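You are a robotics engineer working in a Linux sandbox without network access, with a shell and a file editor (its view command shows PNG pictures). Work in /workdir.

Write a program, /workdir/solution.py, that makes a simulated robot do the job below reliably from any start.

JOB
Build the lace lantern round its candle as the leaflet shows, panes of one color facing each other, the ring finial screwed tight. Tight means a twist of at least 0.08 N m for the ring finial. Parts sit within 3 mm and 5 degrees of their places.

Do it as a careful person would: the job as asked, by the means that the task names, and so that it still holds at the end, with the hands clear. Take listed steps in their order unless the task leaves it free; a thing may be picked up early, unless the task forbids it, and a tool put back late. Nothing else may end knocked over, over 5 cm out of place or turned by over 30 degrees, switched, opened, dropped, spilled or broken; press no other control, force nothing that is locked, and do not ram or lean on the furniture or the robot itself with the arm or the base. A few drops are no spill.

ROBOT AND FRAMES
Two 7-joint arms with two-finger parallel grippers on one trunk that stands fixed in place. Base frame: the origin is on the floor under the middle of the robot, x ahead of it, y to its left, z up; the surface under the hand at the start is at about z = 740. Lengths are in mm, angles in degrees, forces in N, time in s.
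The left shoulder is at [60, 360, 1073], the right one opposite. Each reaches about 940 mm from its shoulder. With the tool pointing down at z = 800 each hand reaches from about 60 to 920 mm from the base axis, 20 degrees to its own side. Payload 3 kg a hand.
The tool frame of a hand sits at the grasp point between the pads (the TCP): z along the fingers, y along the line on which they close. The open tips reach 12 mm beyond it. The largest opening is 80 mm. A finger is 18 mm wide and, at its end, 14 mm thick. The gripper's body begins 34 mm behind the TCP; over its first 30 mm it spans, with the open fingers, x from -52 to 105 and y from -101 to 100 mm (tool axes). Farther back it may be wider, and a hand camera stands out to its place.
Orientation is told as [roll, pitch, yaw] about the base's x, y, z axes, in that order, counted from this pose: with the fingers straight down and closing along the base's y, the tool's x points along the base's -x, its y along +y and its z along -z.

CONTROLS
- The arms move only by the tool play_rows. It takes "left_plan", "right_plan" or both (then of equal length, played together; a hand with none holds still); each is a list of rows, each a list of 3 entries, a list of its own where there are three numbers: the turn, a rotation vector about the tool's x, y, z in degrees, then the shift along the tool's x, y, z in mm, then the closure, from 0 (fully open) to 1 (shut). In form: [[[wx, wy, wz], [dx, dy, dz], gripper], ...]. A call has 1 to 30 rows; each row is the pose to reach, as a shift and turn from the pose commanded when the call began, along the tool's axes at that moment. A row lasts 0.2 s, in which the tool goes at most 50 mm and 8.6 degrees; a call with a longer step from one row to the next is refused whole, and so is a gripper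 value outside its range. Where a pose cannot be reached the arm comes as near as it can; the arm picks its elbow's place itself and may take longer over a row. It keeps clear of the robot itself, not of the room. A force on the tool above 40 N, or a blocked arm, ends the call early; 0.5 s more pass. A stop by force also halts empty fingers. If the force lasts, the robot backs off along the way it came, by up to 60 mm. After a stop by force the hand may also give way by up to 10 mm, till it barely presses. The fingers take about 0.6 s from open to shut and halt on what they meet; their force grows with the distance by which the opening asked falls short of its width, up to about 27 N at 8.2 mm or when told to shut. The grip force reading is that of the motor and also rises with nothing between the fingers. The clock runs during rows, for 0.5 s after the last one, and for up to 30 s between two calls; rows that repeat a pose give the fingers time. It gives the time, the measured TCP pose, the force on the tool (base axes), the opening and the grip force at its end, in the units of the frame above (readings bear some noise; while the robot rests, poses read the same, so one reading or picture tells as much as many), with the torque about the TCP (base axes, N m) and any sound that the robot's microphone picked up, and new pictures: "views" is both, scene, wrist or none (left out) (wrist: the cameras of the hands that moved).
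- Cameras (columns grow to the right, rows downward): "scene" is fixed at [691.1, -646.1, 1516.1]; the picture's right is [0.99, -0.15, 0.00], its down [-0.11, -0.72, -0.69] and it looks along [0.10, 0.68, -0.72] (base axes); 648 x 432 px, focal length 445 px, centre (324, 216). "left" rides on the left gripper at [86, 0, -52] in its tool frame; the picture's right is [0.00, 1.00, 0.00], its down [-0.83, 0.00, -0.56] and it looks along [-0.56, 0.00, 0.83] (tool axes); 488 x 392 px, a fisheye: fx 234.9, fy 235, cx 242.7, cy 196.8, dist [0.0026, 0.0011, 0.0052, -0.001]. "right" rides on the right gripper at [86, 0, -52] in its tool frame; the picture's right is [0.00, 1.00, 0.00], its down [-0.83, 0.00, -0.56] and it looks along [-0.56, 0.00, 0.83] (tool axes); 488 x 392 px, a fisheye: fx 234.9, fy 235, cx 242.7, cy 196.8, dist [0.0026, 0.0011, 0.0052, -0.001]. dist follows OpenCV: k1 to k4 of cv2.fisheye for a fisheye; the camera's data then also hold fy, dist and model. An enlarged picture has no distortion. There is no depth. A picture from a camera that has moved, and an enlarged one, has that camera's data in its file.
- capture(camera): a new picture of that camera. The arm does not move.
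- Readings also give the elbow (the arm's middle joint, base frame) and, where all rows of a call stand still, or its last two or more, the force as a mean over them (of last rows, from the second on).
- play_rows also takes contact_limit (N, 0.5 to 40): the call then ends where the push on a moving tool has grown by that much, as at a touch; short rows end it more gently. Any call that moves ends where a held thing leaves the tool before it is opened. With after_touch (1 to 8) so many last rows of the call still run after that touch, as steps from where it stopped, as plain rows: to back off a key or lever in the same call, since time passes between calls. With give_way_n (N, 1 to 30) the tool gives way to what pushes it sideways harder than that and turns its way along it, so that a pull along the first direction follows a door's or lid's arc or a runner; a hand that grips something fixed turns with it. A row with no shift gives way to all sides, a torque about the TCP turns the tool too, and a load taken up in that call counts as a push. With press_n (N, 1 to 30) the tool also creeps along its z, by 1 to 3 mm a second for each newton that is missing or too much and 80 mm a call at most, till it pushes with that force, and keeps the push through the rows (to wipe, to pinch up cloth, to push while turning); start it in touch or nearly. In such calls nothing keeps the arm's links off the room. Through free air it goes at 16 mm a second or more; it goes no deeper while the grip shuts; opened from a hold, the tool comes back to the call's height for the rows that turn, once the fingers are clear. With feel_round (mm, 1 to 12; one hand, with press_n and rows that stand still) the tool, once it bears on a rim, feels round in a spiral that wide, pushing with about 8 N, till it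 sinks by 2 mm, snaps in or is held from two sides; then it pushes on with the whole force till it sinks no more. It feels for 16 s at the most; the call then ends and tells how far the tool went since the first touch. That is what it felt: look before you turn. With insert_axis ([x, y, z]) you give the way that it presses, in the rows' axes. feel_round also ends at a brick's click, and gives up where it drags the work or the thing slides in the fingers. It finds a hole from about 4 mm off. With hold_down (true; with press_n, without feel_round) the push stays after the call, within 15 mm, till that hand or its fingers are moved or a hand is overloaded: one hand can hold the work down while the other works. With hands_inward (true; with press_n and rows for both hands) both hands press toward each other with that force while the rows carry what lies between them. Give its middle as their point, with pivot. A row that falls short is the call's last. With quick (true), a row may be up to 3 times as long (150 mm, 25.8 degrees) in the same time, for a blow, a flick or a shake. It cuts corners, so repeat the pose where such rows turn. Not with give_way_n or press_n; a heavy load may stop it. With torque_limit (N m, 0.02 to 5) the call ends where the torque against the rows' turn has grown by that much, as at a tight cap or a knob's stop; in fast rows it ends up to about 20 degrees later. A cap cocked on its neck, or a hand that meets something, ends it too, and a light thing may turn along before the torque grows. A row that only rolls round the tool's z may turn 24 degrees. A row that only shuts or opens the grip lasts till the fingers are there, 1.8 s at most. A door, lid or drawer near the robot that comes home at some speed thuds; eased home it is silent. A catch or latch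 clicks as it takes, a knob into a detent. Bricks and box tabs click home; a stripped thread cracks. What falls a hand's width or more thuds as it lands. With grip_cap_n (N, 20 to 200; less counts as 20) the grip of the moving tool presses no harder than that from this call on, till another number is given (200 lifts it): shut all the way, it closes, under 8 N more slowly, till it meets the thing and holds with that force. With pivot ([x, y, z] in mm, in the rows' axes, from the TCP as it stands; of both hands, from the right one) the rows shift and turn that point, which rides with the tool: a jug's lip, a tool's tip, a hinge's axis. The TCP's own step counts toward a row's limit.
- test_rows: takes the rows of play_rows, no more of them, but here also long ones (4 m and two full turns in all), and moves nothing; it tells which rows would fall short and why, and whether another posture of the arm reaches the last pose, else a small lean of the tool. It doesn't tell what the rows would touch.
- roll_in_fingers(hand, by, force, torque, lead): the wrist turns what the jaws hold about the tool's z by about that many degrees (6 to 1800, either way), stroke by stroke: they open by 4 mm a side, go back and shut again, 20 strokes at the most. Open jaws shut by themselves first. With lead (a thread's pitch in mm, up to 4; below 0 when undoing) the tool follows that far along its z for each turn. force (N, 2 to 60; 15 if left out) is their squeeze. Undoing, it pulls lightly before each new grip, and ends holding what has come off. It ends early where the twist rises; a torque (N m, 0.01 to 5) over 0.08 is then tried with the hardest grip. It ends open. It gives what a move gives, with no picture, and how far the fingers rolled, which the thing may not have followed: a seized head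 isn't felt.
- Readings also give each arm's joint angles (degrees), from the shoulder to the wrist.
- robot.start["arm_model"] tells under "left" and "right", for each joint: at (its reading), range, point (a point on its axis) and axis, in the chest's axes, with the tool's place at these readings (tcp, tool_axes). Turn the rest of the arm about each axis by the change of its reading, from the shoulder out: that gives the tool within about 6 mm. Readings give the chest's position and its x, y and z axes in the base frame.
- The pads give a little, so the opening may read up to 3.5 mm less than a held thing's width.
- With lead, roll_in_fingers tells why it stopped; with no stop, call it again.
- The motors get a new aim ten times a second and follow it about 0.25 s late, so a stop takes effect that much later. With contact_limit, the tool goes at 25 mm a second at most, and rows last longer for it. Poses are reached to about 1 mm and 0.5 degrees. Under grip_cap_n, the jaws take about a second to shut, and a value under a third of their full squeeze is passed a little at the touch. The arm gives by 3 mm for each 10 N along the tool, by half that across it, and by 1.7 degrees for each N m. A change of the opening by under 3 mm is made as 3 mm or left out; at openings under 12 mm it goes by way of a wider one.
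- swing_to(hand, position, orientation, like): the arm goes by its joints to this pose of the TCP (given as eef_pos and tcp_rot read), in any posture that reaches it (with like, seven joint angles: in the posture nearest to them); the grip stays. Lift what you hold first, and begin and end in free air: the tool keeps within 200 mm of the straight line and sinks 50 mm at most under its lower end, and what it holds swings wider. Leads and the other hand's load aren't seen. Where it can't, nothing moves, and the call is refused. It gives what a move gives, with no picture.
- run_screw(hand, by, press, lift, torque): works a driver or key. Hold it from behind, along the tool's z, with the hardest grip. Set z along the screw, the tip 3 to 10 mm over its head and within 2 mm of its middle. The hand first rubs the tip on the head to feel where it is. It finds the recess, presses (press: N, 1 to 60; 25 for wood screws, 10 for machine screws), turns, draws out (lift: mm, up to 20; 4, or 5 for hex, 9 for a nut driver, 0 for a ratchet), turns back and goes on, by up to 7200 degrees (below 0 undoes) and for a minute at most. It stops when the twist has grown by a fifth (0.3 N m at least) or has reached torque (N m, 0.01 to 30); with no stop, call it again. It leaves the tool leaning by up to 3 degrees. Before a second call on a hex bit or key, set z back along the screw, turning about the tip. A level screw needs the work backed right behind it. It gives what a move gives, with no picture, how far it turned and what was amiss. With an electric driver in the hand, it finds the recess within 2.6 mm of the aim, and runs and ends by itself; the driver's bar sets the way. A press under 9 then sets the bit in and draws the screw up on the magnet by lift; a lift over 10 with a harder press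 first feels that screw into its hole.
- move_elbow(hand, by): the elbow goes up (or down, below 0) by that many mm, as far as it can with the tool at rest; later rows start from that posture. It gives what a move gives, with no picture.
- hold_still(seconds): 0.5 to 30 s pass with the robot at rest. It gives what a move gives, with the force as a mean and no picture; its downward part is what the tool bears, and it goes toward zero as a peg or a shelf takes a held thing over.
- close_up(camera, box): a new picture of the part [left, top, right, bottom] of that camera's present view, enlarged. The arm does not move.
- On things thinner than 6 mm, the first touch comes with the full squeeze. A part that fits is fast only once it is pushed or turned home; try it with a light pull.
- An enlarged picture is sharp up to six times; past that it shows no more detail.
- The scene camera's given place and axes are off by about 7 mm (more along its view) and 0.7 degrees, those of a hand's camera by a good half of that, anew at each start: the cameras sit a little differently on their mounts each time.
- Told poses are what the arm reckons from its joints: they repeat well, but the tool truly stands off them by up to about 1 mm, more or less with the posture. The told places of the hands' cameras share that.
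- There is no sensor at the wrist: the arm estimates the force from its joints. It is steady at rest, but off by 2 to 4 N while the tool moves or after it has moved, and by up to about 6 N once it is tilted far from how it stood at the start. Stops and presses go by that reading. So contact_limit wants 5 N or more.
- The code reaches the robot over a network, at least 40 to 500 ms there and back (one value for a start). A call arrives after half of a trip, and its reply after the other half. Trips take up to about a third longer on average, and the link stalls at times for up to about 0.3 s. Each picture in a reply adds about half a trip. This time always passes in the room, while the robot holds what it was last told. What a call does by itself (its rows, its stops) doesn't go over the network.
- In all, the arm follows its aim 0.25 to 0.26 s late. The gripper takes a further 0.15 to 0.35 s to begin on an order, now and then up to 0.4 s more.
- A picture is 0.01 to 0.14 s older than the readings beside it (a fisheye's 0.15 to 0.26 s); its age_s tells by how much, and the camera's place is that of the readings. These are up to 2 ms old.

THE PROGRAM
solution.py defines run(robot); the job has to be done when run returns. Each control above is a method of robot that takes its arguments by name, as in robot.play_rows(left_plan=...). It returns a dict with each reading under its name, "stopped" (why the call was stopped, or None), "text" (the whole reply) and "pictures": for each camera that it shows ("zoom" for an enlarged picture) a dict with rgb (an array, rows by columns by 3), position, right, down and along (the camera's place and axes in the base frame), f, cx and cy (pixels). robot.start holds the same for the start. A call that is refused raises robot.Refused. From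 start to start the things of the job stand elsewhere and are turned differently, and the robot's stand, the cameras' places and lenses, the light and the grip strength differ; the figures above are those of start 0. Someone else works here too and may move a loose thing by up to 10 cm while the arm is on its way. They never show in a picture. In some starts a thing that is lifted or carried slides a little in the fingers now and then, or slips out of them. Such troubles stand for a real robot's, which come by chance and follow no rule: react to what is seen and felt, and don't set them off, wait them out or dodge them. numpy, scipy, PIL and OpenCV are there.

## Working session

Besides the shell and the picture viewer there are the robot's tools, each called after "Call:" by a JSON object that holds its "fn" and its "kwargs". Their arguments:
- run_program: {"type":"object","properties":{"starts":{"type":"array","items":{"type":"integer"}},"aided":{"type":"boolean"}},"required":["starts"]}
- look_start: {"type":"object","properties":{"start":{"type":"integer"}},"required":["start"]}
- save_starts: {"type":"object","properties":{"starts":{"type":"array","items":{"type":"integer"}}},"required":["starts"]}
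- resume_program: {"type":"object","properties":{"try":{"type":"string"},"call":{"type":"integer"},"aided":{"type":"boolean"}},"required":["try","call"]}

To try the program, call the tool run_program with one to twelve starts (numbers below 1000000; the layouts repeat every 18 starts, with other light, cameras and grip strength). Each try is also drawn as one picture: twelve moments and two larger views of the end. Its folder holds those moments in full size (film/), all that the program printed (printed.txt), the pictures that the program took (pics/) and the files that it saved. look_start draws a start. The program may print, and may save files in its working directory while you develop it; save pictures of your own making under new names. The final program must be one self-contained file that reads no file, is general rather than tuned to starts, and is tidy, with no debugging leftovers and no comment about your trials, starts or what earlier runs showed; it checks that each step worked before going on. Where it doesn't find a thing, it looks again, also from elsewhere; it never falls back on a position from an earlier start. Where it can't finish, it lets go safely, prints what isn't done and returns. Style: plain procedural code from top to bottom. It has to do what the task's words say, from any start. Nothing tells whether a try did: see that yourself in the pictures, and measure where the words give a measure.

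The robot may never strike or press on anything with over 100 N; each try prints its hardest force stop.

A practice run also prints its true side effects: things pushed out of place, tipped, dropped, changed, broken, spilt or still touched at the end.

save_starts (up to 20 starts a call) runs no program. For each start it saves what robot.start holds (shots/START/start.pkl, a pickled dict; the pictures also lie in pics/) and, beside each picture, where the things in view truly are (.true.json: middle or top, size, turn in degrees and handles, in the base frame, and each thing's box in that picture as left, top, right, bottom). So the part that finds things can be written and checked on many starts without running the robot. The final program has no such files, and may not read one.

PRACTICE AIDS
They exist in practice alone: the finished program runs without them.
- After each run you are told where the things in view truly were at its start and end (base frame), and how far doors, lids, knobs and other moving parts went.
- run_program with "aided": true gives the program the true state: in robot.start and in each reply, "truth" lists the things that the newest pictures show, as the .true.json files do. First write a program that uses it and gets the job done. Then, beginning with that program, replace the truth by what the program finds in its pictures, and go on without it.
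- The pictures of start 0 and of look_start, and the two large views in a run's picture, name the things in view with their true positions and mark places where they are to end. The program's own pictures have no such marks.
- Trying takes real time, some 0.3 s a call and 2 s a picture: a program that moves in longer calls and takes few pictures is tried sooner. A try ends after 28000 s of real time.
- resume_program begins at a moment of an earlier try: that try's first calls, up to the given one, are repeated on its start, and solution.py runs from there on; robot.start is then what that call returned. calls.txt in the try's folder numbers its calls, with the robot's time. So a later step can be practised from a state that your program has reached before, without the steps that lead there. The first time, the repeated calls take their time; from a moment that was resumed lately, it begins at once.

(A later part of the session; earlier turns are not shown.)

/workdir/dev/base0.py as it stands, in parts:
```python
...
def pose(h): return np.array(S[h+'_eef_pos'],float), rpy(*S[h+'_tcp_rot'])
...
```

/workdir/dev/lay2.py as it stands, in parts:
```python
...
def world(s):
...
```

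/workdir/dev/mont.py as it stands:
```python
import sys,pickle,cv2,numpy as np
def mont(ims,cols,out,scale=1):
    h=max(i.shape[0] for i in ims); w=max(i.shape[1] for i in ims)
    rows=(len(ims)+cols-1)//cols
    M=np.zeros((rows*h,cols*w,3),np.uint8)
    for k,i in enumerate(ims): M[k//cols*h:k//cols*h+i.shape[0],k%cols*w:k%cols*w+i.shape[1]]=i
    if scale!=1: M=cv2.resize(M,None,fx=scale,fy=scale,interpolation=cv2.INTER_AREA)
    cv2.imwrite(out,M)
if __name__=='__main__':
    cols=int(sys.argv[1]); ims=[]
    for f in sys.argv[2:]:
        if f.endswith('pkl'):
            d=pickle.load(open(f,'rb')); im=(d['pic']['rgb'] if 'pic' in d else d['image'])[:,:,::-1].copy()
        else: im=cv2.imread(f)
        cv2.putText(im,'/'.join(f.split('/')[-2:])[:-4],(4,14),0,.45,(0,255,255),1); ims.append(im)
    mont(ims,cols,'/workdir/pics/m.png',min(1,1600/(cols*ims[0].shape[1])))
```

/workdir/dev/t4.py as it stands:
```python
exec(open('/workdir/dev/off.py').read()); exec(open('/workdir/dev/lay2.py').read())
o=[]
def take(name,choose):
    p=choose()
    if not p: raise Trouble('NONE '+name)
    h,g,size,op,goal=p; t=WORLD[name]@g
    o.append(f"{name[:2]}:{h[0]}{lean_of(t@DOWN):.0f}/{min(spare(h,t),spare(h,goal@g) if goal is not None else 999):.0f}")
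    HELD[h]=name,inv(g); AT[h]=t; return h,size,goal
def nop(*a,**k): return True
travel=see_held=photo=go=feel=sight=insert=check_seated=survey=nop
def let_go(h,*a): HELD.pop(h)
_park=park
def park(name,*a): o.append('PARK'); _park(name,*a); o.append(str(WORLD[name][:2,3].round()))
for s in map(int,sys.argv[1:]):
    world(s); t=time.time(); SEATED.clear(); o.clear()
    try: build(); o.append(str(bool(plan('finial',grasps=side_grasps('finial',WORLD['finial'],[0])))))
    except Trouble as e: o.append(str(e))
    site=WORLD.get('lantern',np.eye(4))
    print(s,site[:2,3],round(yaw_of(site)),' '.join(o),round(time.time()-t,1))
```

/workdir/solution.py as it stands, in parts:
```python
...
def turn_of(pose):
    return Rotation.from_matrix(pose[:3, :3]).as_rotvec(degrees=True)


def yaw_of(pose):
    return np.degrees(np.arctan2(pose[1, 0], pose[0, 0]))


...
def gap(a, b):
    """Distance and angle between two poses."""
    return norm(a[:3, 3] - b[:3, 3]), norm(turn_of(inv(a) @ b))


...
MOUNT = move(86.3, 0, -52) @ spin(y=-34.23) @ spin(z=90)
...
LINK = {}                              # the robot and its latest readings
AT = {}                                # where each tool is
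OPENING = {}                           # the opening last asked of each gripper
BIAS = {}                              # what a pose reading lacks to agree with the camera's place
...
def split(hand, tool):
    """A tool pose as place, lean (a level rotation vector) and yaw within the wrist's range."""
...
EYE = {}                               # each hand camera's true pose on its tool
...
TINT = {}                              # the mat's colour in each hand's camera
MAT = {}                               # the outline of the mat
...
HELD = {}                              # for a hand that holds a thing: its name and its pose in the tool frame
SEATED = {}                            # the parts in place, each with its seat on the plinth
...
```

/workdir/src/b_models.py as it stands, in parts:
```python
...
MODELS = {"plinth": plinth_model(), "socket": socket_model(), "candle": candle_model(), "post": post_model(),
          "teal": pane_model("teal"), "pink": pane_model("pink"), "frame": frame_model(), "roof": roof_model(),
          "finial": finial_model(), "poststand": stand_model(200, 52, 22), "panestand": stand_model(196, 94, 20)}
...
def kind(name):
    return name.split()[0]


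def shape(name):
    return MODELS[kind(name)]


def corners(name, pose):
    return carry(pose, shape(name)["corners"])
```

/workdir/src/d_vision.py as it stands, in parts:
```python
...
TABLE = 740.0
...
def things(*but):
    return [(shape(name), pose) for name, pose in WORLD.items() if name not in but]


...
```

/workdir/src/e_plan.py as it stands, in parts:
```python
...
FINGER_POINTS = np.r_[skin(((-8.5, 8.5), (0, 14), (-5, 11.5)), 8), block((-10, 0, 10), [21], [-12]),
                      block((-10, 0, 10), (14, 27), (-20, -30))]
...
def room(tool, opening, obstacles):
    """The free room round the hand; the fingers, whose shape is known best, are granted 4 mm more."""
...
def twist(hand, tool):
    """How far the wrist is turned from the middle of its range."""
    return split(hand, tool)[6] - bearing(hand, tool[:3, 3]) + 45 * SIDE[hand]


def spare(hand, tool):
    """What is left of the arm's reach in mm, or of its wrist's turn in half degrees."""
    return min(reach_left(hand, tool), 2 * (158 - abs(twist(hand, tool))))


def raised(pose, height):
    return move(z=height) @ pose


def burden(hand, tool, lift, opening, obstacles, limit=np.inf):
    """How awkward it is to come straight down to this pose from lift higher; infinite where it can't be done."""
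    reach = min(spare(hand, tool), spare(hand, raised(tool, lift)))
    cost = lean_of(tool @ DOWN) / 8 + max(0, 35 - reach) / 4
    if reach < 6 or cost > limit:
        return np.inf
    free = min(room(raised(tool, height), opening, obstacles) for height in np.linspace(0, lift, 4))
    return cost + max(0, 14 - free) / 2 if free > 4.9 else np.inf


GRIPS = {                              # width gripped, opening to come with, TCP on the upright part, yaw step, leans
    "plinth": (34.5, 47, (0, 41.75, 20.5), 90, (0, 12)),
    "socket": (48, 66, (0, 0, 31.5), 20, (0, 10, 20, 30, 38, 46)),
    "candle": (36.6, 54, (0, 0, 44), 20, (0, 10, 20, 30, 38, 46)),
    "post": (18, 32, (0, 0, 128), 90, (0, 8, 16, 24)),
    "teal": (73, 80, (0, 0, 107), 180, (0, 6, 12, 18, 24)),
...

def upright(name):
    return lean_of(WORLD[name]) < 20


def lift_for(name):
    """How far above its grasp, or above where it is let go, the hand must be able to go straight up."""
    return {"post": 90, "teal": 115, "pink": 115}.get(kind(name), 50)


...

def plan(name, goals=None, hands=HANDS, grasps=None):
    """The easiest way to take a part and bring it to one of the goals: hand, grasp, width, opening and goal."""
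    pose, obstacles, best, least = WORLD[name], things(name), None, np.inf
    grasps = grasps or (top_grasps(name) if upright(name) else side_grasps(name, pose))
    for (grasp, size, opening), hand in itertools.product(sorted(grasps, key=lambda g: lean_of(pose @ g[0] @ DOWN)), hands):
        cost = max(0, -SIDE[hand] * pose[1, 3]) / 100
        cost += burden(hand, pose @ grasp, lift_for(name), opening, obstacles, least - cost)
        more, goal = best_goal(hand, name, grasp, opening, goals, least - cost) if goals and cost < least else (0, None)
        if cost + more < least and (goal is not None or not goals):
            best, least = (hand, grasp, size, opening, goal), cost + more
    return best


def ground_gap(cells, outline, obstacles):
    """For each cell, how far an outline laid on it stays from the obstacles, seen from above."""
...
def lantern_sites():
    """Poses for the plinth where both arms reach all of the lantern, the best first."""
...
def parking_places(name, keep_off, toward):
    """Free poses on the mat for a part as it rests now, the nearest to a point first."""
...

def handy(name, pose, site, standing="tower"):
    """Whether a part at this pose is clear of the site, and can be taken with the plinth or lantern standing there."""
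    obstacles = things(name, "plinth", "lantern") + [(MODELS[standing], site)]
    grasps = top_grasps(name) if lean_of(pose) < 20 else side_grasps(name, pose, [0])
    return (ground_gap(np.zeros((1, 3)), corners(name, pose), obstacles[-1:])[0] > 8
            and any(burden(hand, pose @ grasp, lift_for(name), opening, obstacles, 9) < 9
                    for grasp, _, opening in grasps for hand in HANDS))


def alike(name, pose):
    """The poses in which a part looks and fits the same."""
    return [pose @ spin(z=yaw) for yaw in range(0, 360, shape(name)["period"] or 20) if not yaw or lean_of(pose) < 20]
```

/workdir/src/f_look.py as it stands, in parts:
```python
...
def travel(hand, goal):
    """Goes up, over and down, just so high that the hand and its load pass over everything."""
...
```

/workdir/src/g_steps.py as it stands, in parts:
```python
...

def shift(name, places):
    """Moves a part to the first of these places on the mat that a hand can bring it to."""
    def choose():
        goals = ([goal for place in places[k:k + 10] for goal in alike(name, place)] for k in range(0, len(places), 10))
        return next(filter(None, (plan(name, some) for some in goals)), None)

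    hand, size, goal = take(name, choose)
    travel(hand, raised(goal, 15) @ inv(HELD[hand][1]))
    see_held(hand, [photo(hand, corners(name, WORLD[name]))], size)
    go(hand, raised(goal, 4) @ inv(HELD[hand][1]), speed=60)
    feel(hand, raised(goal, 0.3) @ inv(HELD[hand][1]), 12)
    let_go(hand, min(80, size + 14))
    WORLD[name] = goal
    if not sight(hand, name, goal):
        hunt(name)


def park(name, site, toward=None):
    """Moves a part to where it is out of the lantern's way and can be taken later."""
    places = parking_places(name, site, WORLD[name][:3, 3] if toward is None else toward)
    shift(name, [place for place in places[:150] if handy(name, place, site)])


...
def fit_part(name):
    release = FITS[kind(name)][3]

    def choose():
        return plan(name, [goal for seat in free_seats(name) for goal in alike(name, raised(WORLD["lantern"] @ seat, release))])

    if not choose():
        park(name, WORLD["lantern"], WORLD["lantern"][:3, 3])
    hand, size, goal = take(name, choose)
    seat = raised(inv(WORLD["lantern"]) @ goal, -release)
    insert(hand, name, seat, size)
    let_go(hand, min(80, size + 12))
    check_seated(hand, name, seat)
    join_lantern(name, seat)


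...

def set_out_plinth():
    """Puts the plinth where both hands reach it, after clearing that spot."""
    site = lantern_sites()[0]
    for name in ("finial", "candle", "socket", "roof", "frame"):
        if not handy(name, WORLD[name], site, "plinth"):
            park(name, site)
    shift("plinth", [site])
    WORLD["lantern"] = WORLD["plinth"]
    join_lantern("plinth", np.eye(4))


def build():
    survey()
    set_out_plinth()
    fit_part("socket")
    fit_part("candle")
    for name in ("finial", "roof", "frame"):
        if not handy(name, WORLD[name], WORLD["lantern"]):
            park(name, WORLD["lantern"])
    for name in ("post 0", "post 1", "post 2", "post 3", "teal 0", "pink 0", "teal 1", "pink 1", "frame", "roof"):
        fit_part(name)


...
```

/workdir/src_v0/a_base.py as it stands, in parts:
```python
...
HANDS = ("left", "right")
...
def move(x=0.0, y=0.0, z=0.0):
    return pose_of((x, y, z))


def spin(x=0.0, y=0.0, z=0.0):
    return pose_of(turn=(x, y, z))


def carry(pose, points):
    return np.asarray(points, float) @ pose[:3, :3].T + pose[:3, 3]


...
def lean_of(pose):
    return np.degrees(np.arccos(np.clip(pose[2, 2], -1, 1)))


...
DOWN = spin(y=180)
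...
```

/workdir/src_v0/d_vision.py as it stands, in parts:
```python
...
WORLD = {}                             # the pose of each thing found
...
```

```bash
cd /workdir/dev; cat > t6.py <<'EOF'
exec(open('/workdir/dev/off.py').read()); exec(open('/workdir/dev/lay2.py').read())
for s,name in ((5,'socket'),(13,'socket'),(14,'socket')):
  for back,z,side in ((0,31.5,0),(8,28,0),(8,28,22),(8,28,-22)):
    world(s); P=WORLD[name]; R=[]
    for h in HANDS:
      for yaw in range(0,360,5):
        for lean in range(-72,73,4):
            t=move(*P[:3,3])@spin(z=yaw)@move(back*np.sign(lean),side*np.sign(lean),z)@spin(y=lean)@DOWN
            sp=spare(h,t)
            if sp>3:
                rs={n:min(room(raised(t,k),20 if side else 62,[(shape(n),p)]) for k in (0,)) for n,p in WORLD.items() if n not in(name,'plinth')}
                w=sorted(rs,key=rs.get)[:2]
                R.append((round(float(rs[w[0]]),1),h[0],yaw,lean,round(sp),w,round(rs[w[1]])))
    R.sort(reverse=True); print(s,name,back,side,R[:1],end='')
    R=[r for r in R if r[0]>8]; R.sort(key=lambda r:-r[4]); print('  *',R[:1])
EOF
python3 t6.py
```

```text
5 socket 0 0 [(6.9, 'r', 170, 56, 3, ['panestand', 'frame'], 8)]  * []
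5 socket 8 0 [(8.8, 'r', 170, 44, 4, ['panestand', 'pink 0'], 9)]  * [(8.8, 'r', 165, 52, 6, ['panestand', 'frame'], 9)]
5 socket 8 22 [(5.9, 'r', 155, 44, 7, ['pink 0', 'teal 1'], 7)]  * []
5 socket 8 -22 [(12.9, 'r', 180, 48, 4, ['pink 0', 'frame'], 13)]  * [(9.2, 'r', 195, 40, 7, ['teal 0', 'teal 1'], 13)]
13 socket 0 0 [(6.7, 'r', 150, 48, 6, ['teal 1', 'panestand'], 9)]  * []
13 socket 8 0 [(6.8, 'r', 150, 40, 5, ['teal 1', 'finial'], 10)]  * []
13 socket 8 22 [(2.0, 'r', 140, 52, 12, ['finial', 'teal 1'], 4)]  * []
13 socket 8 -22 [(6.9, 'r', 165, 36, 5, ['pink 1', 'finial'], 9)]  * []
14 socket 0 0 [(14.3, 'r', 180, 32, 5, ['pink 1', 'panestand'], 18)]  * [(8.1, 'r', 185, 44, 16, ['pink 1', 'panestand'], 14)]
14 socket 8 0 [(12.5, 'r', 145, 44, 10, ['leaflet', 'finial'], 13)]  * [(8.6, 'r', 185, 36, 17, ['pink 1', 'panestand'], 14)]
14 socket 8 22 [(8.8, 'r', 125, 52, 4, ['frame', 'roof'], 9)]  * [(8.8, 'r', 125, 52, 4, ['frame', 'roof'], 9)]
14 socket 8 -22 [(19.4, 'r', 190, 28, 9, ['panestand', 'pink 1'], 20)]  * [(11.0, 'r', 190, 40, 23, ['finial', 'panestand'], 13)]
```

```bash
cd /workdir; cat > dev/ed.py <<'EOF'
def sub(f,a,b,n=1):
    f='/workdir/src/'+[x for x in __import__('os').listdir('/workdir/src') if x.startswith(f)][0]
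    s=open(f).read(); assert a in s,(f,a); open(f,'w').write(s.replace(a,b) if n==0 else s.replace(a,b,n))
def cut(f,a,b,new):
    """replace from the start of a up to the start of b"""
    f='/workdir/src/'+[x for x in __import__('os').listdir('/workdir/src') if x.startswith(f)][0]
    s=open(f).read(); i=s.index(a); j=s.index(b,i+1) if b else len(s); open(f,'w').write(s[:i]+new+s[j:])
EOF
cd dev; python3 - <<'EOF'
from ed import *
cut('e','GRIPS = {','def upright','''GRIPS = {                              # width gripped, opening to come with, pads' middle on the part, yaw step, leans
    "plinth": (34.5, 47, (0, 41.75, 14.5), 90, (0, 12)),
    "socket": (48, 62, (0, 0, 26), 20, (0, 10, 20, 30)),
    "candle": (36.6, 52, (0, 0, 38), 20, (0, 10, 20, 30)),
    "post": (18, 32, (0, 0, 122), 90, (0, 8, 16, 24)),
    "teal": (73, 80, (0, 0, 101), 180, (0, 6, 12, 18, 24)),
    "pink": (73, 80, (0, 0, 101), 180, (0, 6, 12, 18, 24)),
    "frame": (30, 43, (0, 42, 9), 90, (0, 10)),
    "roof": (24, 38, (0, 0, 46), 90, (0, 10)),
    "finial": (5.6, 24, (0, 0, 31), 180, (0,))}
SIDE_GRIPS = {                         # for a part that lies: width gripped, opening, place along the part
    "socket": (48, 62, 8), "candle": (36.6, 52, 12), "post": (18, 32, 75), "teal": (73, 80, 60), "pink": (73, 80, 60),
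    "finial": (19.6, 36, 2.5)}


def top_grasps(name, step=None, leans=None):
    """The grasps by which a part can be set in its seat: tool pose on the part, width and opening."""
    size, opening, point, usual_step, usual_leans = GRIPS[kind(name)]
    leans = leans or usual_leans
    return [(spin(z=yaw) @ move(*point) @ spin(z=side) @ spin(y=lean) @ DOWN @ move(z=-6), size, opening)
            for yaw in range(0, 360, step or usual_step) for side in ((0, 180) if point[1] else (0,))
            for lean in sorted({*leans, *np.negative(leans)})]


def side_grasps(name, pose, sides=(0,), grip=None):
    """The grasps from above on a part that lies on its side; with side 0 the camera is at its foot."""
    size, opening, along = grip or SIDE_GRIPS[kind(name)]
    grasps = []
    for side, lean in itertools.product(sides, (0, -12, 12, -24, 24, -36, 36)):
        tool = spin(z=np.degrees(np.arctan2(pose[1, 2], pose[0, 2])) + side) @ spin(y=lean) @ DOWN
        tool[:3, 3] = carry(pose, [0, 0, along])
        low = carry(tool, FINGER_POINTS)[:, 2].min()
        grasps.append((inv(pose) @ raised(tool, max(0, TABLE + 1.0 - low)), size, opening))
    return grasps


def other_grasps(name):
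    """Awkward grasps that will do to move a part from a tight or far spot."""
    if upright(name):
        return top_grasps(name, 5, range(20, 57, 4)) if name in ("socket", "candle") else []
    lengthwise = side_grasps(name, WORLD[name], (90, 270), (42, 58, 21)) if name == "finial" else []
    return side_grasps(name, WORLD[name], [180]) + lengthwise


''')
sub('e','side_grasps(name, pose, [0])','side_grasps(name, pose)')
sub('e','''def handy(name, pose, site, standing="tower"):
    """Whether a part at this pose is clear of the site, and can be taken with the plinth or lantern standing there."""
    obstacles = things(name, "plinth", "lantern") + [(MODELS[standing], site)]''','''def site_gap(name, pose, site):
    return ground_gap(np.zeros((1, 3)), corners(name, pose), [(MODELS["tower"], site)])[0]


def handy(name, pose, site):
    """Whether a part at this pose can be taken with ease while the lantern stands at the site."""
    obstacles = things(name, "plinth", "lantern") + [(MODELS["tower"], site)]''')
sub('e','''    return (ground_gap(np.zeros((1, 3)), corners(name, pose), obstacles[-1:])[0] > 8
            and any(burden(hand, pose @ grasp, lift_for(name), opening, obstacles, 9) < 9
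                    for grasp, _, opening in grasps for hand in HANDS))''','''    return any(burden(hand, pose @ grasp, lift_for(name), opening, obstacles, 7) < 7
               for grasp, _, opening in grasps for hand in HANDS)''')
sub('e','if reach < 6 or','if reach < 4 or')
cut('g','    def choose():\n        goals = (','    hand, size, goal = take(name, choose)\n    travel','''    def choose():
        for grasps, k in itertools.product((None, other_grasps(name)), range(0, len(places), 10)):
            choice = plan(name, [goal for place in places[k:k + 10] for goal in alike(name, place)], grasps)
            if choice:
                return choice
        return None

''')
sub('e','def plan(name, goals=None, hands=HANDS, grasps=None):','def plan(name, goals=None, grasps=None):')
sub('e','''    grasps = grasps or (top_grasps(name) if upright(name) else side_grasps(name, pose))
    for (grasp, size, opening), hand in itertools.product(sorted(grasps, key=lambda g: lean_of(pose @ g[0] @ DOWN)), hands):
''','''    if grasps is None:
        grasps = top_grasps(name) if upright(name) else side_grasps(name, pose)
    grasps = sorted(grasps, key=lambda grasp: lean_of(pose @ grasp[0] @ DOWN))
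    for (grasp, size, opening), hand in itertools.product(grasps, HANDS):
''')
sub('g','''        if not handy(name, WORLD[name], site, "plinth"):
''','''        if site_gap(name, WORLD[name], site) < (35 if name == "finial" else 8):
''')
sub('g','''    set_out_plinth()
    fit_part("socket")
    fit_part("candle")
    for name in ("finial", "roof", "frame"):
        if not handy(name, WORLD[name], WORLD["lantern"]):
            park(name, WORLD["lantern"])
''','''    set_out_plinth()
    keep_handy("finial")
    fit_part("socket")
    fit_part("candle")
    keep_handy("roof")
    keep_handy("frame")
''')
sub('g','''def build():''','''def keep_handy(name):
    if not handy(name, WORLD[name], WORLD["lantern"]):
        park(name, WORLD["lantern"])


def build():''')
sub('g','''shift(name, [place for place in places[:150] if handy(name, place, site)])''','''shift(name, list(itertools.islice((place for place in places if handy(name, place, site)), 40)))''')
EOF
sed -i "s/plan('finial',grasps=side_grasps('finial',WORLD\['finial'\],\[0\]))/plan('finial')/; s/ o.append(f\"{name\[:2\]}/ name[:2] in ('te','pi','po') or o.append(f\"{name[:2]}/" t4.py
(python3 t4.py 0 1 2 3 4 5 6 7 8 > /tmp/a.txt 2>&1 &  python3 t4.py 9 10 11 12 13 14 15 16 17 > /tmp/b.txt 2>&1; wait); cat /tmp/a.txt /tmp/b.txt
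```

```text
0 [656. -52.] -84 PARK fi:r0/33 [ 802. -170.] pl:r0/59 so:r30/35 ca:l0/39 PARK ro:r0/34 [ 700. -200.] fr:l0/113 ro:r0/132 True 15.6
1 [ 648. -100.] -72 pl:r0/64 PARK NONE finial 7.2
2 [ 648. -100.] -78 PARK fi:r0/69 [ 778. -250.] pl:r0/61 so:r20/35 ca:l0/19 fr:l0/86 ro:r0/53 True 11.6
3 [ 648. -116.] 12 PARK fi:l12/35 [785.  39.] pl:r0/67 so:r10/27 ca:l0/28 fr:l0/82 ro:r0/163 True 12.9
4 [ 648. -100.] -78 PARK fi:r0/58 [ 794. -260.] pl:r0/62 so:r30/36 ca:l0/27 fr:l0/86 ro:r0/160 True 12.7
5 [696.  12.] 12 PARK fi:r12/66 [ 649. -178.] PARK ro:l10/35 [860. 380.] pl:l0/42 PARK so:r48/5 [ 680. -120.] so:r0/64 ca:l0/65 fr:l0/63 ro:l10/35 True 23.6
6 [648. -28.] 18 pl:r0/36 so:r10/27 ca:l0/74 fr:l0/75 ro:r0/128 True 6.6
7 [656. -76.] -78 PARK fi:l0/131 [555. 184.] pl:r0/75 so:r10/35 ca:l0/20 PARK ro:r0/33 [ 800. -160.] fr:l0/40 ro:r0/36 True 11.1
8 [704.  12.] -48 PARK fi:l0/157 [558.  30.] pl:r0/41 so:r10/50 ca:l0/51 fr:l0/60 ro:r0/60 True 20.9
9 [ 648. -100.] -78 PARK fi:r0/42 [ 803. -209.] pl:r0/78 so:r10/8 ca:l10/24 fr:l0/86 ro:r0/160 True 7.3
10 [688. -20.] -72 PARK fi:r0/112 [ 638. -270.] pl:r0/25 so:r20/30 ca:l10/39 PARK ro:r10/89 [ 720. -180.] fr:l0/45 ro:r0/89 True 19.4
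11 [ 648. -100.] -72 PARK fi:r0/70 [ 784. -182.] pl:r0/59 so:r30/39 PARK ca:l40/14 [760. -40.] ca:r0/32 fr:l0/83 ro:r0/160 True 31.6
12 [656.  76.] 96 PARK fi:l0/47 [790. 182.] pl:l0/97 so:r30/26 ca:l0/39 fr:l0/133 ro:r10/84 True 9.1
13 [664.  44.] 180 pl:l0/70 PARK fi:r12/15 [776. -79.] PARK so:r44/4 [820.  80.] so:l10/23 ca:l0/121 fr:l0/101 ro:r0/77 True 21.5
14 [664. -36.] 90 PARK fr:l0/34 [840. 180.] pl:r0/53 so:r30/5 ca:l0/81 fr:l0/34 ro:r0/59 True 5.1
15 [672.  -4.] 0 PARK fi:l0/108 [720. 174.] pl:l0/69 so:r0/39 ca:l10/42 fr:l0/115 ro:r0/96 True 15.5
16 [680. -12.] 90 PARK fi:r0/167 [556.  -3.] pl:r0/51 so:r10/32 ca:l0/80 fr:l0/119 ro:r0/93 True 14.7
17 [696.   4.] -96 PARK fi:l12/82 [748. 181.] pl:l0/59 so:r30/40 ca:l0/74 PARK ro:r0/22 [ 780. -120.] fr:l0/107 ro:r0/44 True 11.7
```

```bash
cd /workdir/dev; cat > t6.py <<'EOF'
exec(open('/workdir/dev/off.py').read()); exec(open('/workdir/dev/lay2.py').read())
world(1); WORLD['plinth']=site=lantern_sites()[0]
for g,_,op in other_grasps('finial'):
    t=WORLD['finial']@g; rs={n:room(t,op,[(shape(n),p)]) for n,p in WORLD.items() if n!='finial'}; w=min(rs,key=rs.get)
    print(round(lean_of(t@DOWN)),[round(spare(h,t)) for h in HANDS],round(twist('left',t)),w,round(rs[w]),burden('left',t,50,op,things('finial')))
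P=parking_places('finial',site,WORLD['finial'][:3,3]); print(len(P),[(i,p[:2,3].round()) for i,p in enumerate(P) if handy('finial',p,site)][:10])
print(MODELS['leaflet']['corners'][:12], corners('finial',WORLD['finial']).mean(0))
EOF
python3 t6.py | tail -32
```

```text
12 [6, -136] 136 leaflet -11 inf
24 [0, -53] 136 leaflet -12 inf
24 [2, -171] 136 leaflet -7 inf
36 [-9, -37] 136 plinth -17 inf
36 [-6, -208] 136 candle -10 inf
0 [7, -90] 47 post 3 -6 inf
12 [43, -65] 47 post 3 -3 inf
12 [-36, -119] 47 post 3 0 inf
24 [71, -46] 47 poststand -11 inf
24 [-81, -150] 47 candle -4 inf
36 [87, -32] 47 plinth -17 inf
36 [-128, -184] 47 leaflet -45 inf
0 [7, -90] -133 leaflet -15 inf
12 [-36, -119] -133 leaflet -27 inf
12 [43, -65] -133 leaflet 0 inf
24 [-81, -150] -133 leaflet -38 inf
24 [50, -46] -133 post 3 -7 inf
36 [-128, -184] -133 leaflet -45 inf
36 [50, -32] -133 post 3 -7 inf
300 [(10, array([844., 146.])), (22, array([844., 126.])), (24, array([807., 163.])), (34, array([824., 146.])), (46, array([824., 126.])), (51, array([817., 147.])), (60, array([797., 167.])), (67, array([844., 166.])), (69, array([807., 183.])), (79, array([824., 166.]))]
[[1096. -300.  740.]
 [1096.  108.  740.]
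 [1064.  144.  740.]
 [1056.  152.  740.]
 [1024.  152.  740.]
 [ 900.  108.  740.]
 [ 884.  100.  740.]
 [ 880.   96.  740.]
 [ 880.   68.  740.]
 [ 940. -116.  740.]
 [ 956. -160.  740.]
 [ 988. -244.  740.]] [811.04 110.64 746.13]
```

```bash
cd /workdir/dev; python3 - <<'EOF'
from ed import *
sub('e','def handy(name, pose, site):','def handy(name, pose, site, limit=7.0):')
sub('e','obstacles, 7) < 7','obstacles, limit) < limit')
sub('g','''def park(name, site, toward=None):
    """Moves a part to where it is out of the lantern's way and can be taken later."""
    places = parking_places(name, site, WORLD[name][:3, 3] if toward is None else toward)
    shift(name, list(itertools.islice((place for place in places if handy(name, place, site)), 40)))
''','''def park(name, site):
    """Moves a part to where it is out of the lantern's way and easy to take later."""
    places = parking_places(name, site, WORLD[name][:3, 3])
    for limit in (2.5, 7):
        easy = list(itertools.islice((place for place in places if handy(name, place, site, limit)), 40))
        if plan_shift(name, easy):
            return shift(name, easy)
    return None
''')
cut('g','def shift(name, places)','    travel(hand, raised(goal, 15)','''def plan_shift(name, places):
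    for grasps, k in itertools.product((None, other_grasps(name)), range(0, len(places), 10)):
        choice = plan(name, [goal for place in places[k:k + 10] for goal in alike(name, place)], grasps)
        if choice:
            return choice
    return None


def shift(name, places):
    """Moves a part to the first of these places on the mat that a hand can bring it to."""
    hand, size, goal = take(name, lambda: plan_shift(name, places))
''')
sub('g','park(name, WORLD["lantern"], WORLD["lantern"][:3, 3])','park(name, WORLD["lantern"])')
EOF
cat > dbg.py <<'EOF'


# ---- development hooks
import pickle as _pk, time as _tm, sys as _sys
np.set_printoptions(precision=2,suppress=True,linewidth=200)
_N=[0]; _T0=_tm.time(); _LOG=open('log.txt','w')
def log(*a):
    print(f"[{LINK.get('calls',0)} {LINK.get('t',0):.0f}s]",*a,file=_LOG,flush=True)
def six(p): return np.r_[p[:3,3],turn_of(p)].round(1)
def state():
    return dict(WORLD=dict(WORLD),HELD=dict(HELD),SEATED=dict(SEATED),EYE=dict(EYE),TINT=dict(TINT),MAT=dict(MAT),OPENING=dict(OPENING),BIAS=dict(BIAS),leaflet=MODELS.get('leaflet'))
_photo=photo
def photo(hand,points,margin=4.0,tag=None):
    before=AT[hand]
    v=_photo(hand,points,margin); _N[0]+=1; v['n']=_N[0]
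    tag=tag or _sys._getframe(1).f_code.co_name
    d=inv(before)@AT[hand]
    _pk.dump(dict(v,image=v['image'].astype('uint8'),eye=EYE[hand],truth=LINK.get('truth'),cmd=before,state=state(),call=LINK['calls']),open(f'v{_N[0]:03d}_{tag}.pkl','wb'))
    log(' photo',_N[0],tag,hand[0],'f',round(v['f']),'track',six(d))
    return v
_call=call
def call(control,**a):
    r=_call(control,**a); LINK['calls']=LINK.get('calls',0)+1
    if r.get('truth'): LINK['truth']=r['truth']
    if 't' in r: LINK['t']=r['t']
    LINK['text']=r['text']
    heard=[l for l in r['text'].split('\n') if 'heard' in l or 'sound' in l]
    if r.get('stopped') or heard: log('  STOP',control,r.get('stopped'),heard,[LINK[h+'_contact_force'] for h in HANDS])
    return r
_KEY={'candle':'votive','frame':'crown','post':'grooved','teal':'teal lace','pink':'pink lace','lantern':'plinth','postrack':'post stand','panerack':'pane stand'}
def true(name):
    return [t for t in LINK.get('truth') or [] if _KEY.get(kind(name),kind(name)) in t['name']]
def err(name,pose):
    T=true(name)
    if not T: return ''
    own={'lantern':'plinth','postrack':'poststand','panerack':'panestand'}.get(name,name)
    c=corners(own,pose); c=(c.min(0)+c.max(0))/2
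    t=min(T,key=lambda t:norm(c-t['centre'])); return f"err {(c-t['centre']).round(1)} yaw {(yaw_of(pose)-t['yaw']+45)%90-45:.1f} tilt {lean_of(pose):.1f}/{t['tilt']}"
def _wrap(fn,after,before=None):
    f=globals()[fn]
    def g(*a,**k):
        if before: before(*a,**k)
        try: r=f(*a,**k)
        except Trouble as e:
            log('  TROUBLE in',fn,e); raise
        if after: after(r,*a,**k)
        return r
    globals()[fn]=g
_SH=[0]
_wrap('fit',lambda r,*a,**k:_SH.__setitem__(0,round(r[1],2)))
_wrap('refine',lambda r,v,n,p,rad:log('  refine',n,'share',_SH[0],'sure',round(r[1],2),'moved',np.round(gap(p,r[0]),1),err(n,r[0])))
_wrap('calibrate',lambda r,h,tilt=None:log('calibrate',h,r,tilt,np.r_[(inv(MOUNT)@EYE[h])[:3,3],turn_of(inv(MOUNT)@EYE[h])]))
_H=[None]
_wrap('see_held',lambda r,h,v,s:log('  held',HELD[h][0],_SH[0],'change',six(HELD[h][1]@inv(_H[0])),err(HELD[h][0],WORLD[HELD[h][0]])),lambda h,v,s:_H.__setitem__(0,HELD[h][1]))
_wrap('see_lantern',lambda r,v,rad:log('  lantern',_SH[0],WORLD['lantern'][:3,3],round(yaw_of(WORLD['lantern']),1),err('lantern',WORLD['lantern'])))
_wrap('see_seat',lambda r,v,n,s:log('  seat',_SH[0],six(inv(WORLD['lantern']@s)@r),'part off',six(inv(r)@WORLD[n])))
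_wrap('feel',lambda r,h,g,*a,**k:log('  feel left',round(r,1),'F',LINK[h+'_contact_force']))
_wrap('jaws',lambda r,h,o:log('  jaws',h,o,'->',r))
_wrap('check_seated',lambda r,h,n,s:log('  seated',_SH[0],six(inv(WORLD['lantern']@s)@WORLD[n]),err(n,WORLD[n])))
def _save(tag):
    _pk.dump(state(),open(f"s{LINK.get('calls',0):04d}_{tag.replace(' ','')}.pkl",'wb')); log('=====',tag,'real',round(_tm.time()-_T0))
_wrap('fit_part',None,lambda n:_save(n)); _wrap('set_out_plinth',None,lambda:_save('plinth'))
_wrap('park',None,lambda n,*a:log('== park',n))
_wrap('take',lambda r,n,c:log('  took',n,r[0],'lean',round(lean_of(AT[r[0]]@DOWN)),'spare',round(spare(r[0],AT[r[0]]))))
_wrap('go',None); _wrap('build',lambda r:_save('end'))
EOF
cat > ../mk.sh <<'EOF'
#!/bin/bash
cd /workdir; cat src/*.py "$@" > solution.py; python3 -m py_compile solution.py && echo built
EOF
chmod +x ../mk.sh; ../mk.sh dev/dbg.py
```

```text
built
```

Call:
{"fn": "run_program", "kwargs": {"starts": [0], "aided": true}}

```text
start 0: the program crashed; ended at 78 s after 38 calls; force stops 0; side effects: ln finial is still touched; picture: runs/019_start0/film.png
truly, at the start (base frame, mm): lantern plinth middle [769.0, -31.0, 750.0], turned -68.0 degrees; candle socket middle [878.0, -217.0, 755.0], turned -27.0 degrees; votive candle middle [789.0, 136.0, 764.0], turned 160.0 degrees; grooved post middle [796.0, 253.0, 814.0], turned -89.0 degrees; grooved post middle [744.0, 252.0, 814.0], turned -89.0 degrees; grooved post middle [692.0, 251.0, 814.0], turned -89.0 degrees; grooved post middle [640.0, 250.0, 814.0], turned -89.0 degrees; pink lace pane middle [765.0, -337.0, 799.0], turned -104.0 degrees; teal lace pane middle [715.0, -325.0, 799.0], turned -104.0 degrees; teal lace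 pane middle [816.0, -349.0, 799.0], turned -104.0 degrees; pink lace pane middle [866.0, -362.0, 799.0], turned -104.0 degrees; crown frame middle [639.0, 104.0, 749.0], turned -74.0 degrees; lantern roof middle [686.0, -206.0, 770.0], turned -82.0 degrees; ring finial middle [607.0, -38.0, 747.0], turned -113.0 degrees; post stand middle [718.0, 252.0, 751.0], turned 1.0 degrees; pane stand middle [793.0, -344.0, 750.0], turned -14.0 degrees
truly, at the end (base frame, mm): lantern plinth middle [769.0, -31.0, 750.0], turned -68.0 degrees; candle socket middle [878.0, -217.0, 755.0], turned -27.0 degrees; votive candle middle [789.0, 136.0, 764.0], turned 160.0 degrees; grooved post middle [796.0, 253.0, 814.0], turned -89.0 degrees; grooved post middle [744.0, 252.0, 814.0], turned -89.0 degrees; grooved post middle [692.0, 251.0, 814.0], turned -89.0 degrees; grooved post middle [640.0, 250.0, 814.0], turned -89.0 degrees; pink lace pane middle [765.0, -337.0, 799.0], turned -104.0 degrees; teal lace pane middle [715.0, -325.0, 799.0], turned -104.0 degrees; teal lace pane middle [816.0, -349.0, 799.0], turned -104.0 degrees; pink lace pane middle [866.0, -362.0, 799.0], turned -104.0 degrees; crown frame middle [639.0, 104.0, 749.0], turned -74.0 degrees; lantern roof middle [686.0, -206.0, 770.0], turned -82.0 degrees; ring finial middle [783.0, -159.0, 763.0], turned -102.0 degrees; pane stand middle [793.0, -344.0, 750.0], turned -14.0 degrees; lace lantern leaflet middle [1060.0, -33.0, 873.0], turned -80.0 degrees
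Traceback (most recent call last):
  File "solution.py", line 1296, in run
    build()
    ~~~~~^^
  File "solution.py", line 1341, in g
    try: r=f(*a,**k)
           ~^^^^^^^^
  File "solution.py", line 1283, in build
    set_out_plinth()
    ~~~~~~~~~~~~~~^^
  File "solution.py", line 1341, in g
    try: r=f(*a,**k)
           ~^^^^^^^^
  File "solution.py", line 1270, in set_out_plinth
    park(name, site)
    ~~~~^^^^^^^^^^^^
  File "solution.py", line 1341, in g
    try: r=f(*a,**k)
           ~^^^^^^^^
  File "solution.py", line 1134, in park
    return shift(name, easy)
  File "solution.py", line 1119, in shift
    see_held(hand, [photo(hand, corners(name, WORLD[name]))], size)
    ~~~~~~~~^^^^^^^^^^^^^^^^^^^^^^^^^^^^^^^^^^^^^^^^^^^^^^^^^^^^^^^
  File "solution.py", line 1341, in g
    try: r=f(*a,**k)
           ~^^^^^^^^
  File "solution.py", line 1062, in see_held
    pose, share = tries[tries[1][1] > tries[0][1] + 0.05]
                  ~~~~~^^^^^^^^^^^^^^^^^^^^^^^^^^^^^^^^^^
TypeError: list indices must be integers or slices, not numpy.bool
```

```bash
cd /workdir; cut -c1-150 runs/019_start0/log.txt | grep -v photo; cd dev; python3 - <<'EOF'
from ed import *
sub('g','pose, share = tries[tries[1][1] > tries[0][1] + 0.05]','pose, share = tries[1] if tries[1][1] > tries[0][1] + 0.05 else tries[0]')
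EOF
../mk.sh dev/dbg.py
```

```text
[2 0s] calibrate left True None [-2.53  1.57 -3.79 -0.04  0.05  0.34]
[4 0s] calibrate right True None [ 1.62 -4.02 -0.82  0.02  0.15  0.19]
[10 4s]   refine plinth share 0.99 sure 0.99 moved [0.4 0.1] err [-1.3  0.7  0. ] yaw 0.5 tilt 0.1/0
[11 4s]   refine frame share 0.99 sure 0.99 moved [0.6 0. ] err [-0.5 -0.7 -0.6] yaw 0.2 tilt 0.0/0
[12 4s]   refine roof share 0.87 sure 0.87 moved [0.3 0.1] err [-0.6 -0.1  0.2] yaw 0.2 tilt 0.0/0
[13 4s]   refine postrack share 0.83 sure 0.8 moved [0.6 0.1] err [-0.8 -1.5 -0.3] yaw 0.3 tilt 0.0/0
[14 4s]   refine panerack share 0.99 sure 0.93 moved [0.5 0.1] err [-0.7  0.2 -0.1] yaw 0.3 tilt 0.1/0
[15 4s]   refine candle share 0.92 sure 0.92 moved [0.4 0. ] err [-1.3 -0.9 -0.3] yaw 20.0 tilt 0.0/0
[16 4s]   refine socket share 0.87 sure 0.87 moved [0.6 1.3] err [ 1.2 -0.  -0.1] yaw 29.9 tilt 0.0/0
[17 4s]   refine finial share 0.5 sure 0.46 moved [2.4 4.8] err [2.9 0.7 3.8] yaw 10.4 tilt 102.2/104
[20 44s]   refine plinth share 1.0 sure 1.0 moved [2.5 0. ] err [ 0.6 -0.  -1.4] yaw 0.5 tilt 0.1/0
[22 44s] calibrate left True [ 0.1   0.07 -0.  ] [-2.62  1.7  -3.71  0.04  0.15  0.39]
[25 53s]   refine plinth share 1.0 sure 1.0 moved [1.8 0. ] err [0.5 0.2 0.3] yaw 0.5 tilt 0.1/0
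[27 53s] calibrate right True [-0.12  0.08  0.  ] [ 2.04 -3.88 -0.87  0.1  -0.02  0.29]
[27 53s] ===== plinth real 97
[27 53s] == park finial
[30 67s]   refine finial share 0.97 sure 0.96 moved [5.4 9.9] err [ 1.7 -1.3  4.6] yaw 0.9 tilt 104.7/104
[32 70s]   refine finial share 0.94 sure 0.91 moved [1.6 0.8] err [ 2.4 -2.1  3.5] yaw 0.2 tilt 104.5/104
[34 72s]   feel left 0.0 F [-1.0, -0.7, 4.4]
[35 74s]   jaws right 0 -> 19.2
[36 75s]   took finial right lean 2 spare 150
built
```

Call:
{"fn": "run_program", "kwargs": {"starts": [0], "aided": true}}

```text
start 0: the program ran to its end; ended at 278 s after 179 calls; force stops 1, the hardest at 40 N; side effects: none; picture: runs/020_start0/film.png
truly, at the start (base frame, mm): lantern plinth middle [769.0, -31.0, 750.0], turned -68.0 degrees; candle socket middle [878.0, -217.0, 755.0], turned -27.0 degrees; votive candle middle [789.0, 136.0, 764.0], turned 160.0 degrees; grooved post middle [796.0, 253.0, 814.0], turned -89.0 degrees; grooved post middle [744.0, 252.0, 814.0], turned -89.0 degrees; grooved post middle [692.0, 251.0, 814.0], turned -89.0 degrees; grooved post middle [640.0, 250.0, 814.0], turned -89.0 degrees; pink lace pane middle [765.0, -337.0, 799.0], turned -104.0 degrees; teal lace pane middle [715.0, -325.0, 799.0], turned -104.0 degrees; teal lace pane middle [816.0, -349.0, 799.0], turned -104.0 degrees; pink lace pane middle [866.0, -362.0, 799.0], turned -104.0 degrees; crown frame middle [639.0, 104.0, 749.0], turned -74.0 degrees; lantern roof middle [686.0, -206.0, 770.0], turned -82.0 degrees; ring finial middle [607.0, -38.0, 747.0], turned -113.0 degrees; post stand middle [718.0, 252.0, 751.0], turned 1.0 degrees; pane stand middle [793.0, -344.0, 750.0], turned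 -14.0 degrees
truly, at the end (base frame, mm): lantern plinth middle [656.0, -52.0, 750.0], turned -84.0 degrees; candle socket middle [656.0, -52.0, 761.0], turned 53.0 degrees; votive candle middle [656.0, -51.0, 774.0], turned 10.0 degrees; grooved post middle [796.0, 253.0, 814.0], turned -89.0 degrees; grooved post middle [744.0, 252.0, 814.0], turned -89.0 degrees; grooved post middle [692.0, 251.0, 814.0], turned -89.0 degrees; grooved post middle [640.0, 250.0, 814.0], turned -89.0 degrees; pink lace pane middle [765.0, -337.0, 799.0], turned -104.0 degrees; teal lace pane middle [715.0, -325.0, 799.0], turned -104.0 degrees; teal lace pane middle [816.0, -349.0, 799.0], turned -104.0 degrees; pink lace pane middle [866.0, -362.0, 799.0], turned -104.0 degrees; crown frame middle [639.0, 104.0, 749.0], turned -74.0 degrees; lantern roof middle [680.0, -179.0, 770.0], turned 9.0 degrees; ring finial middle [784.0, -163.0, 747.0], turned -131.0 degrees; post stand middle [718.0, 252.0, 751.0], turned 1.0 degrees; purple satin spool middle [535.0, 544.0, 774.0], turned 11.0 degrees
Not done: the post 0 could not be gripped
```

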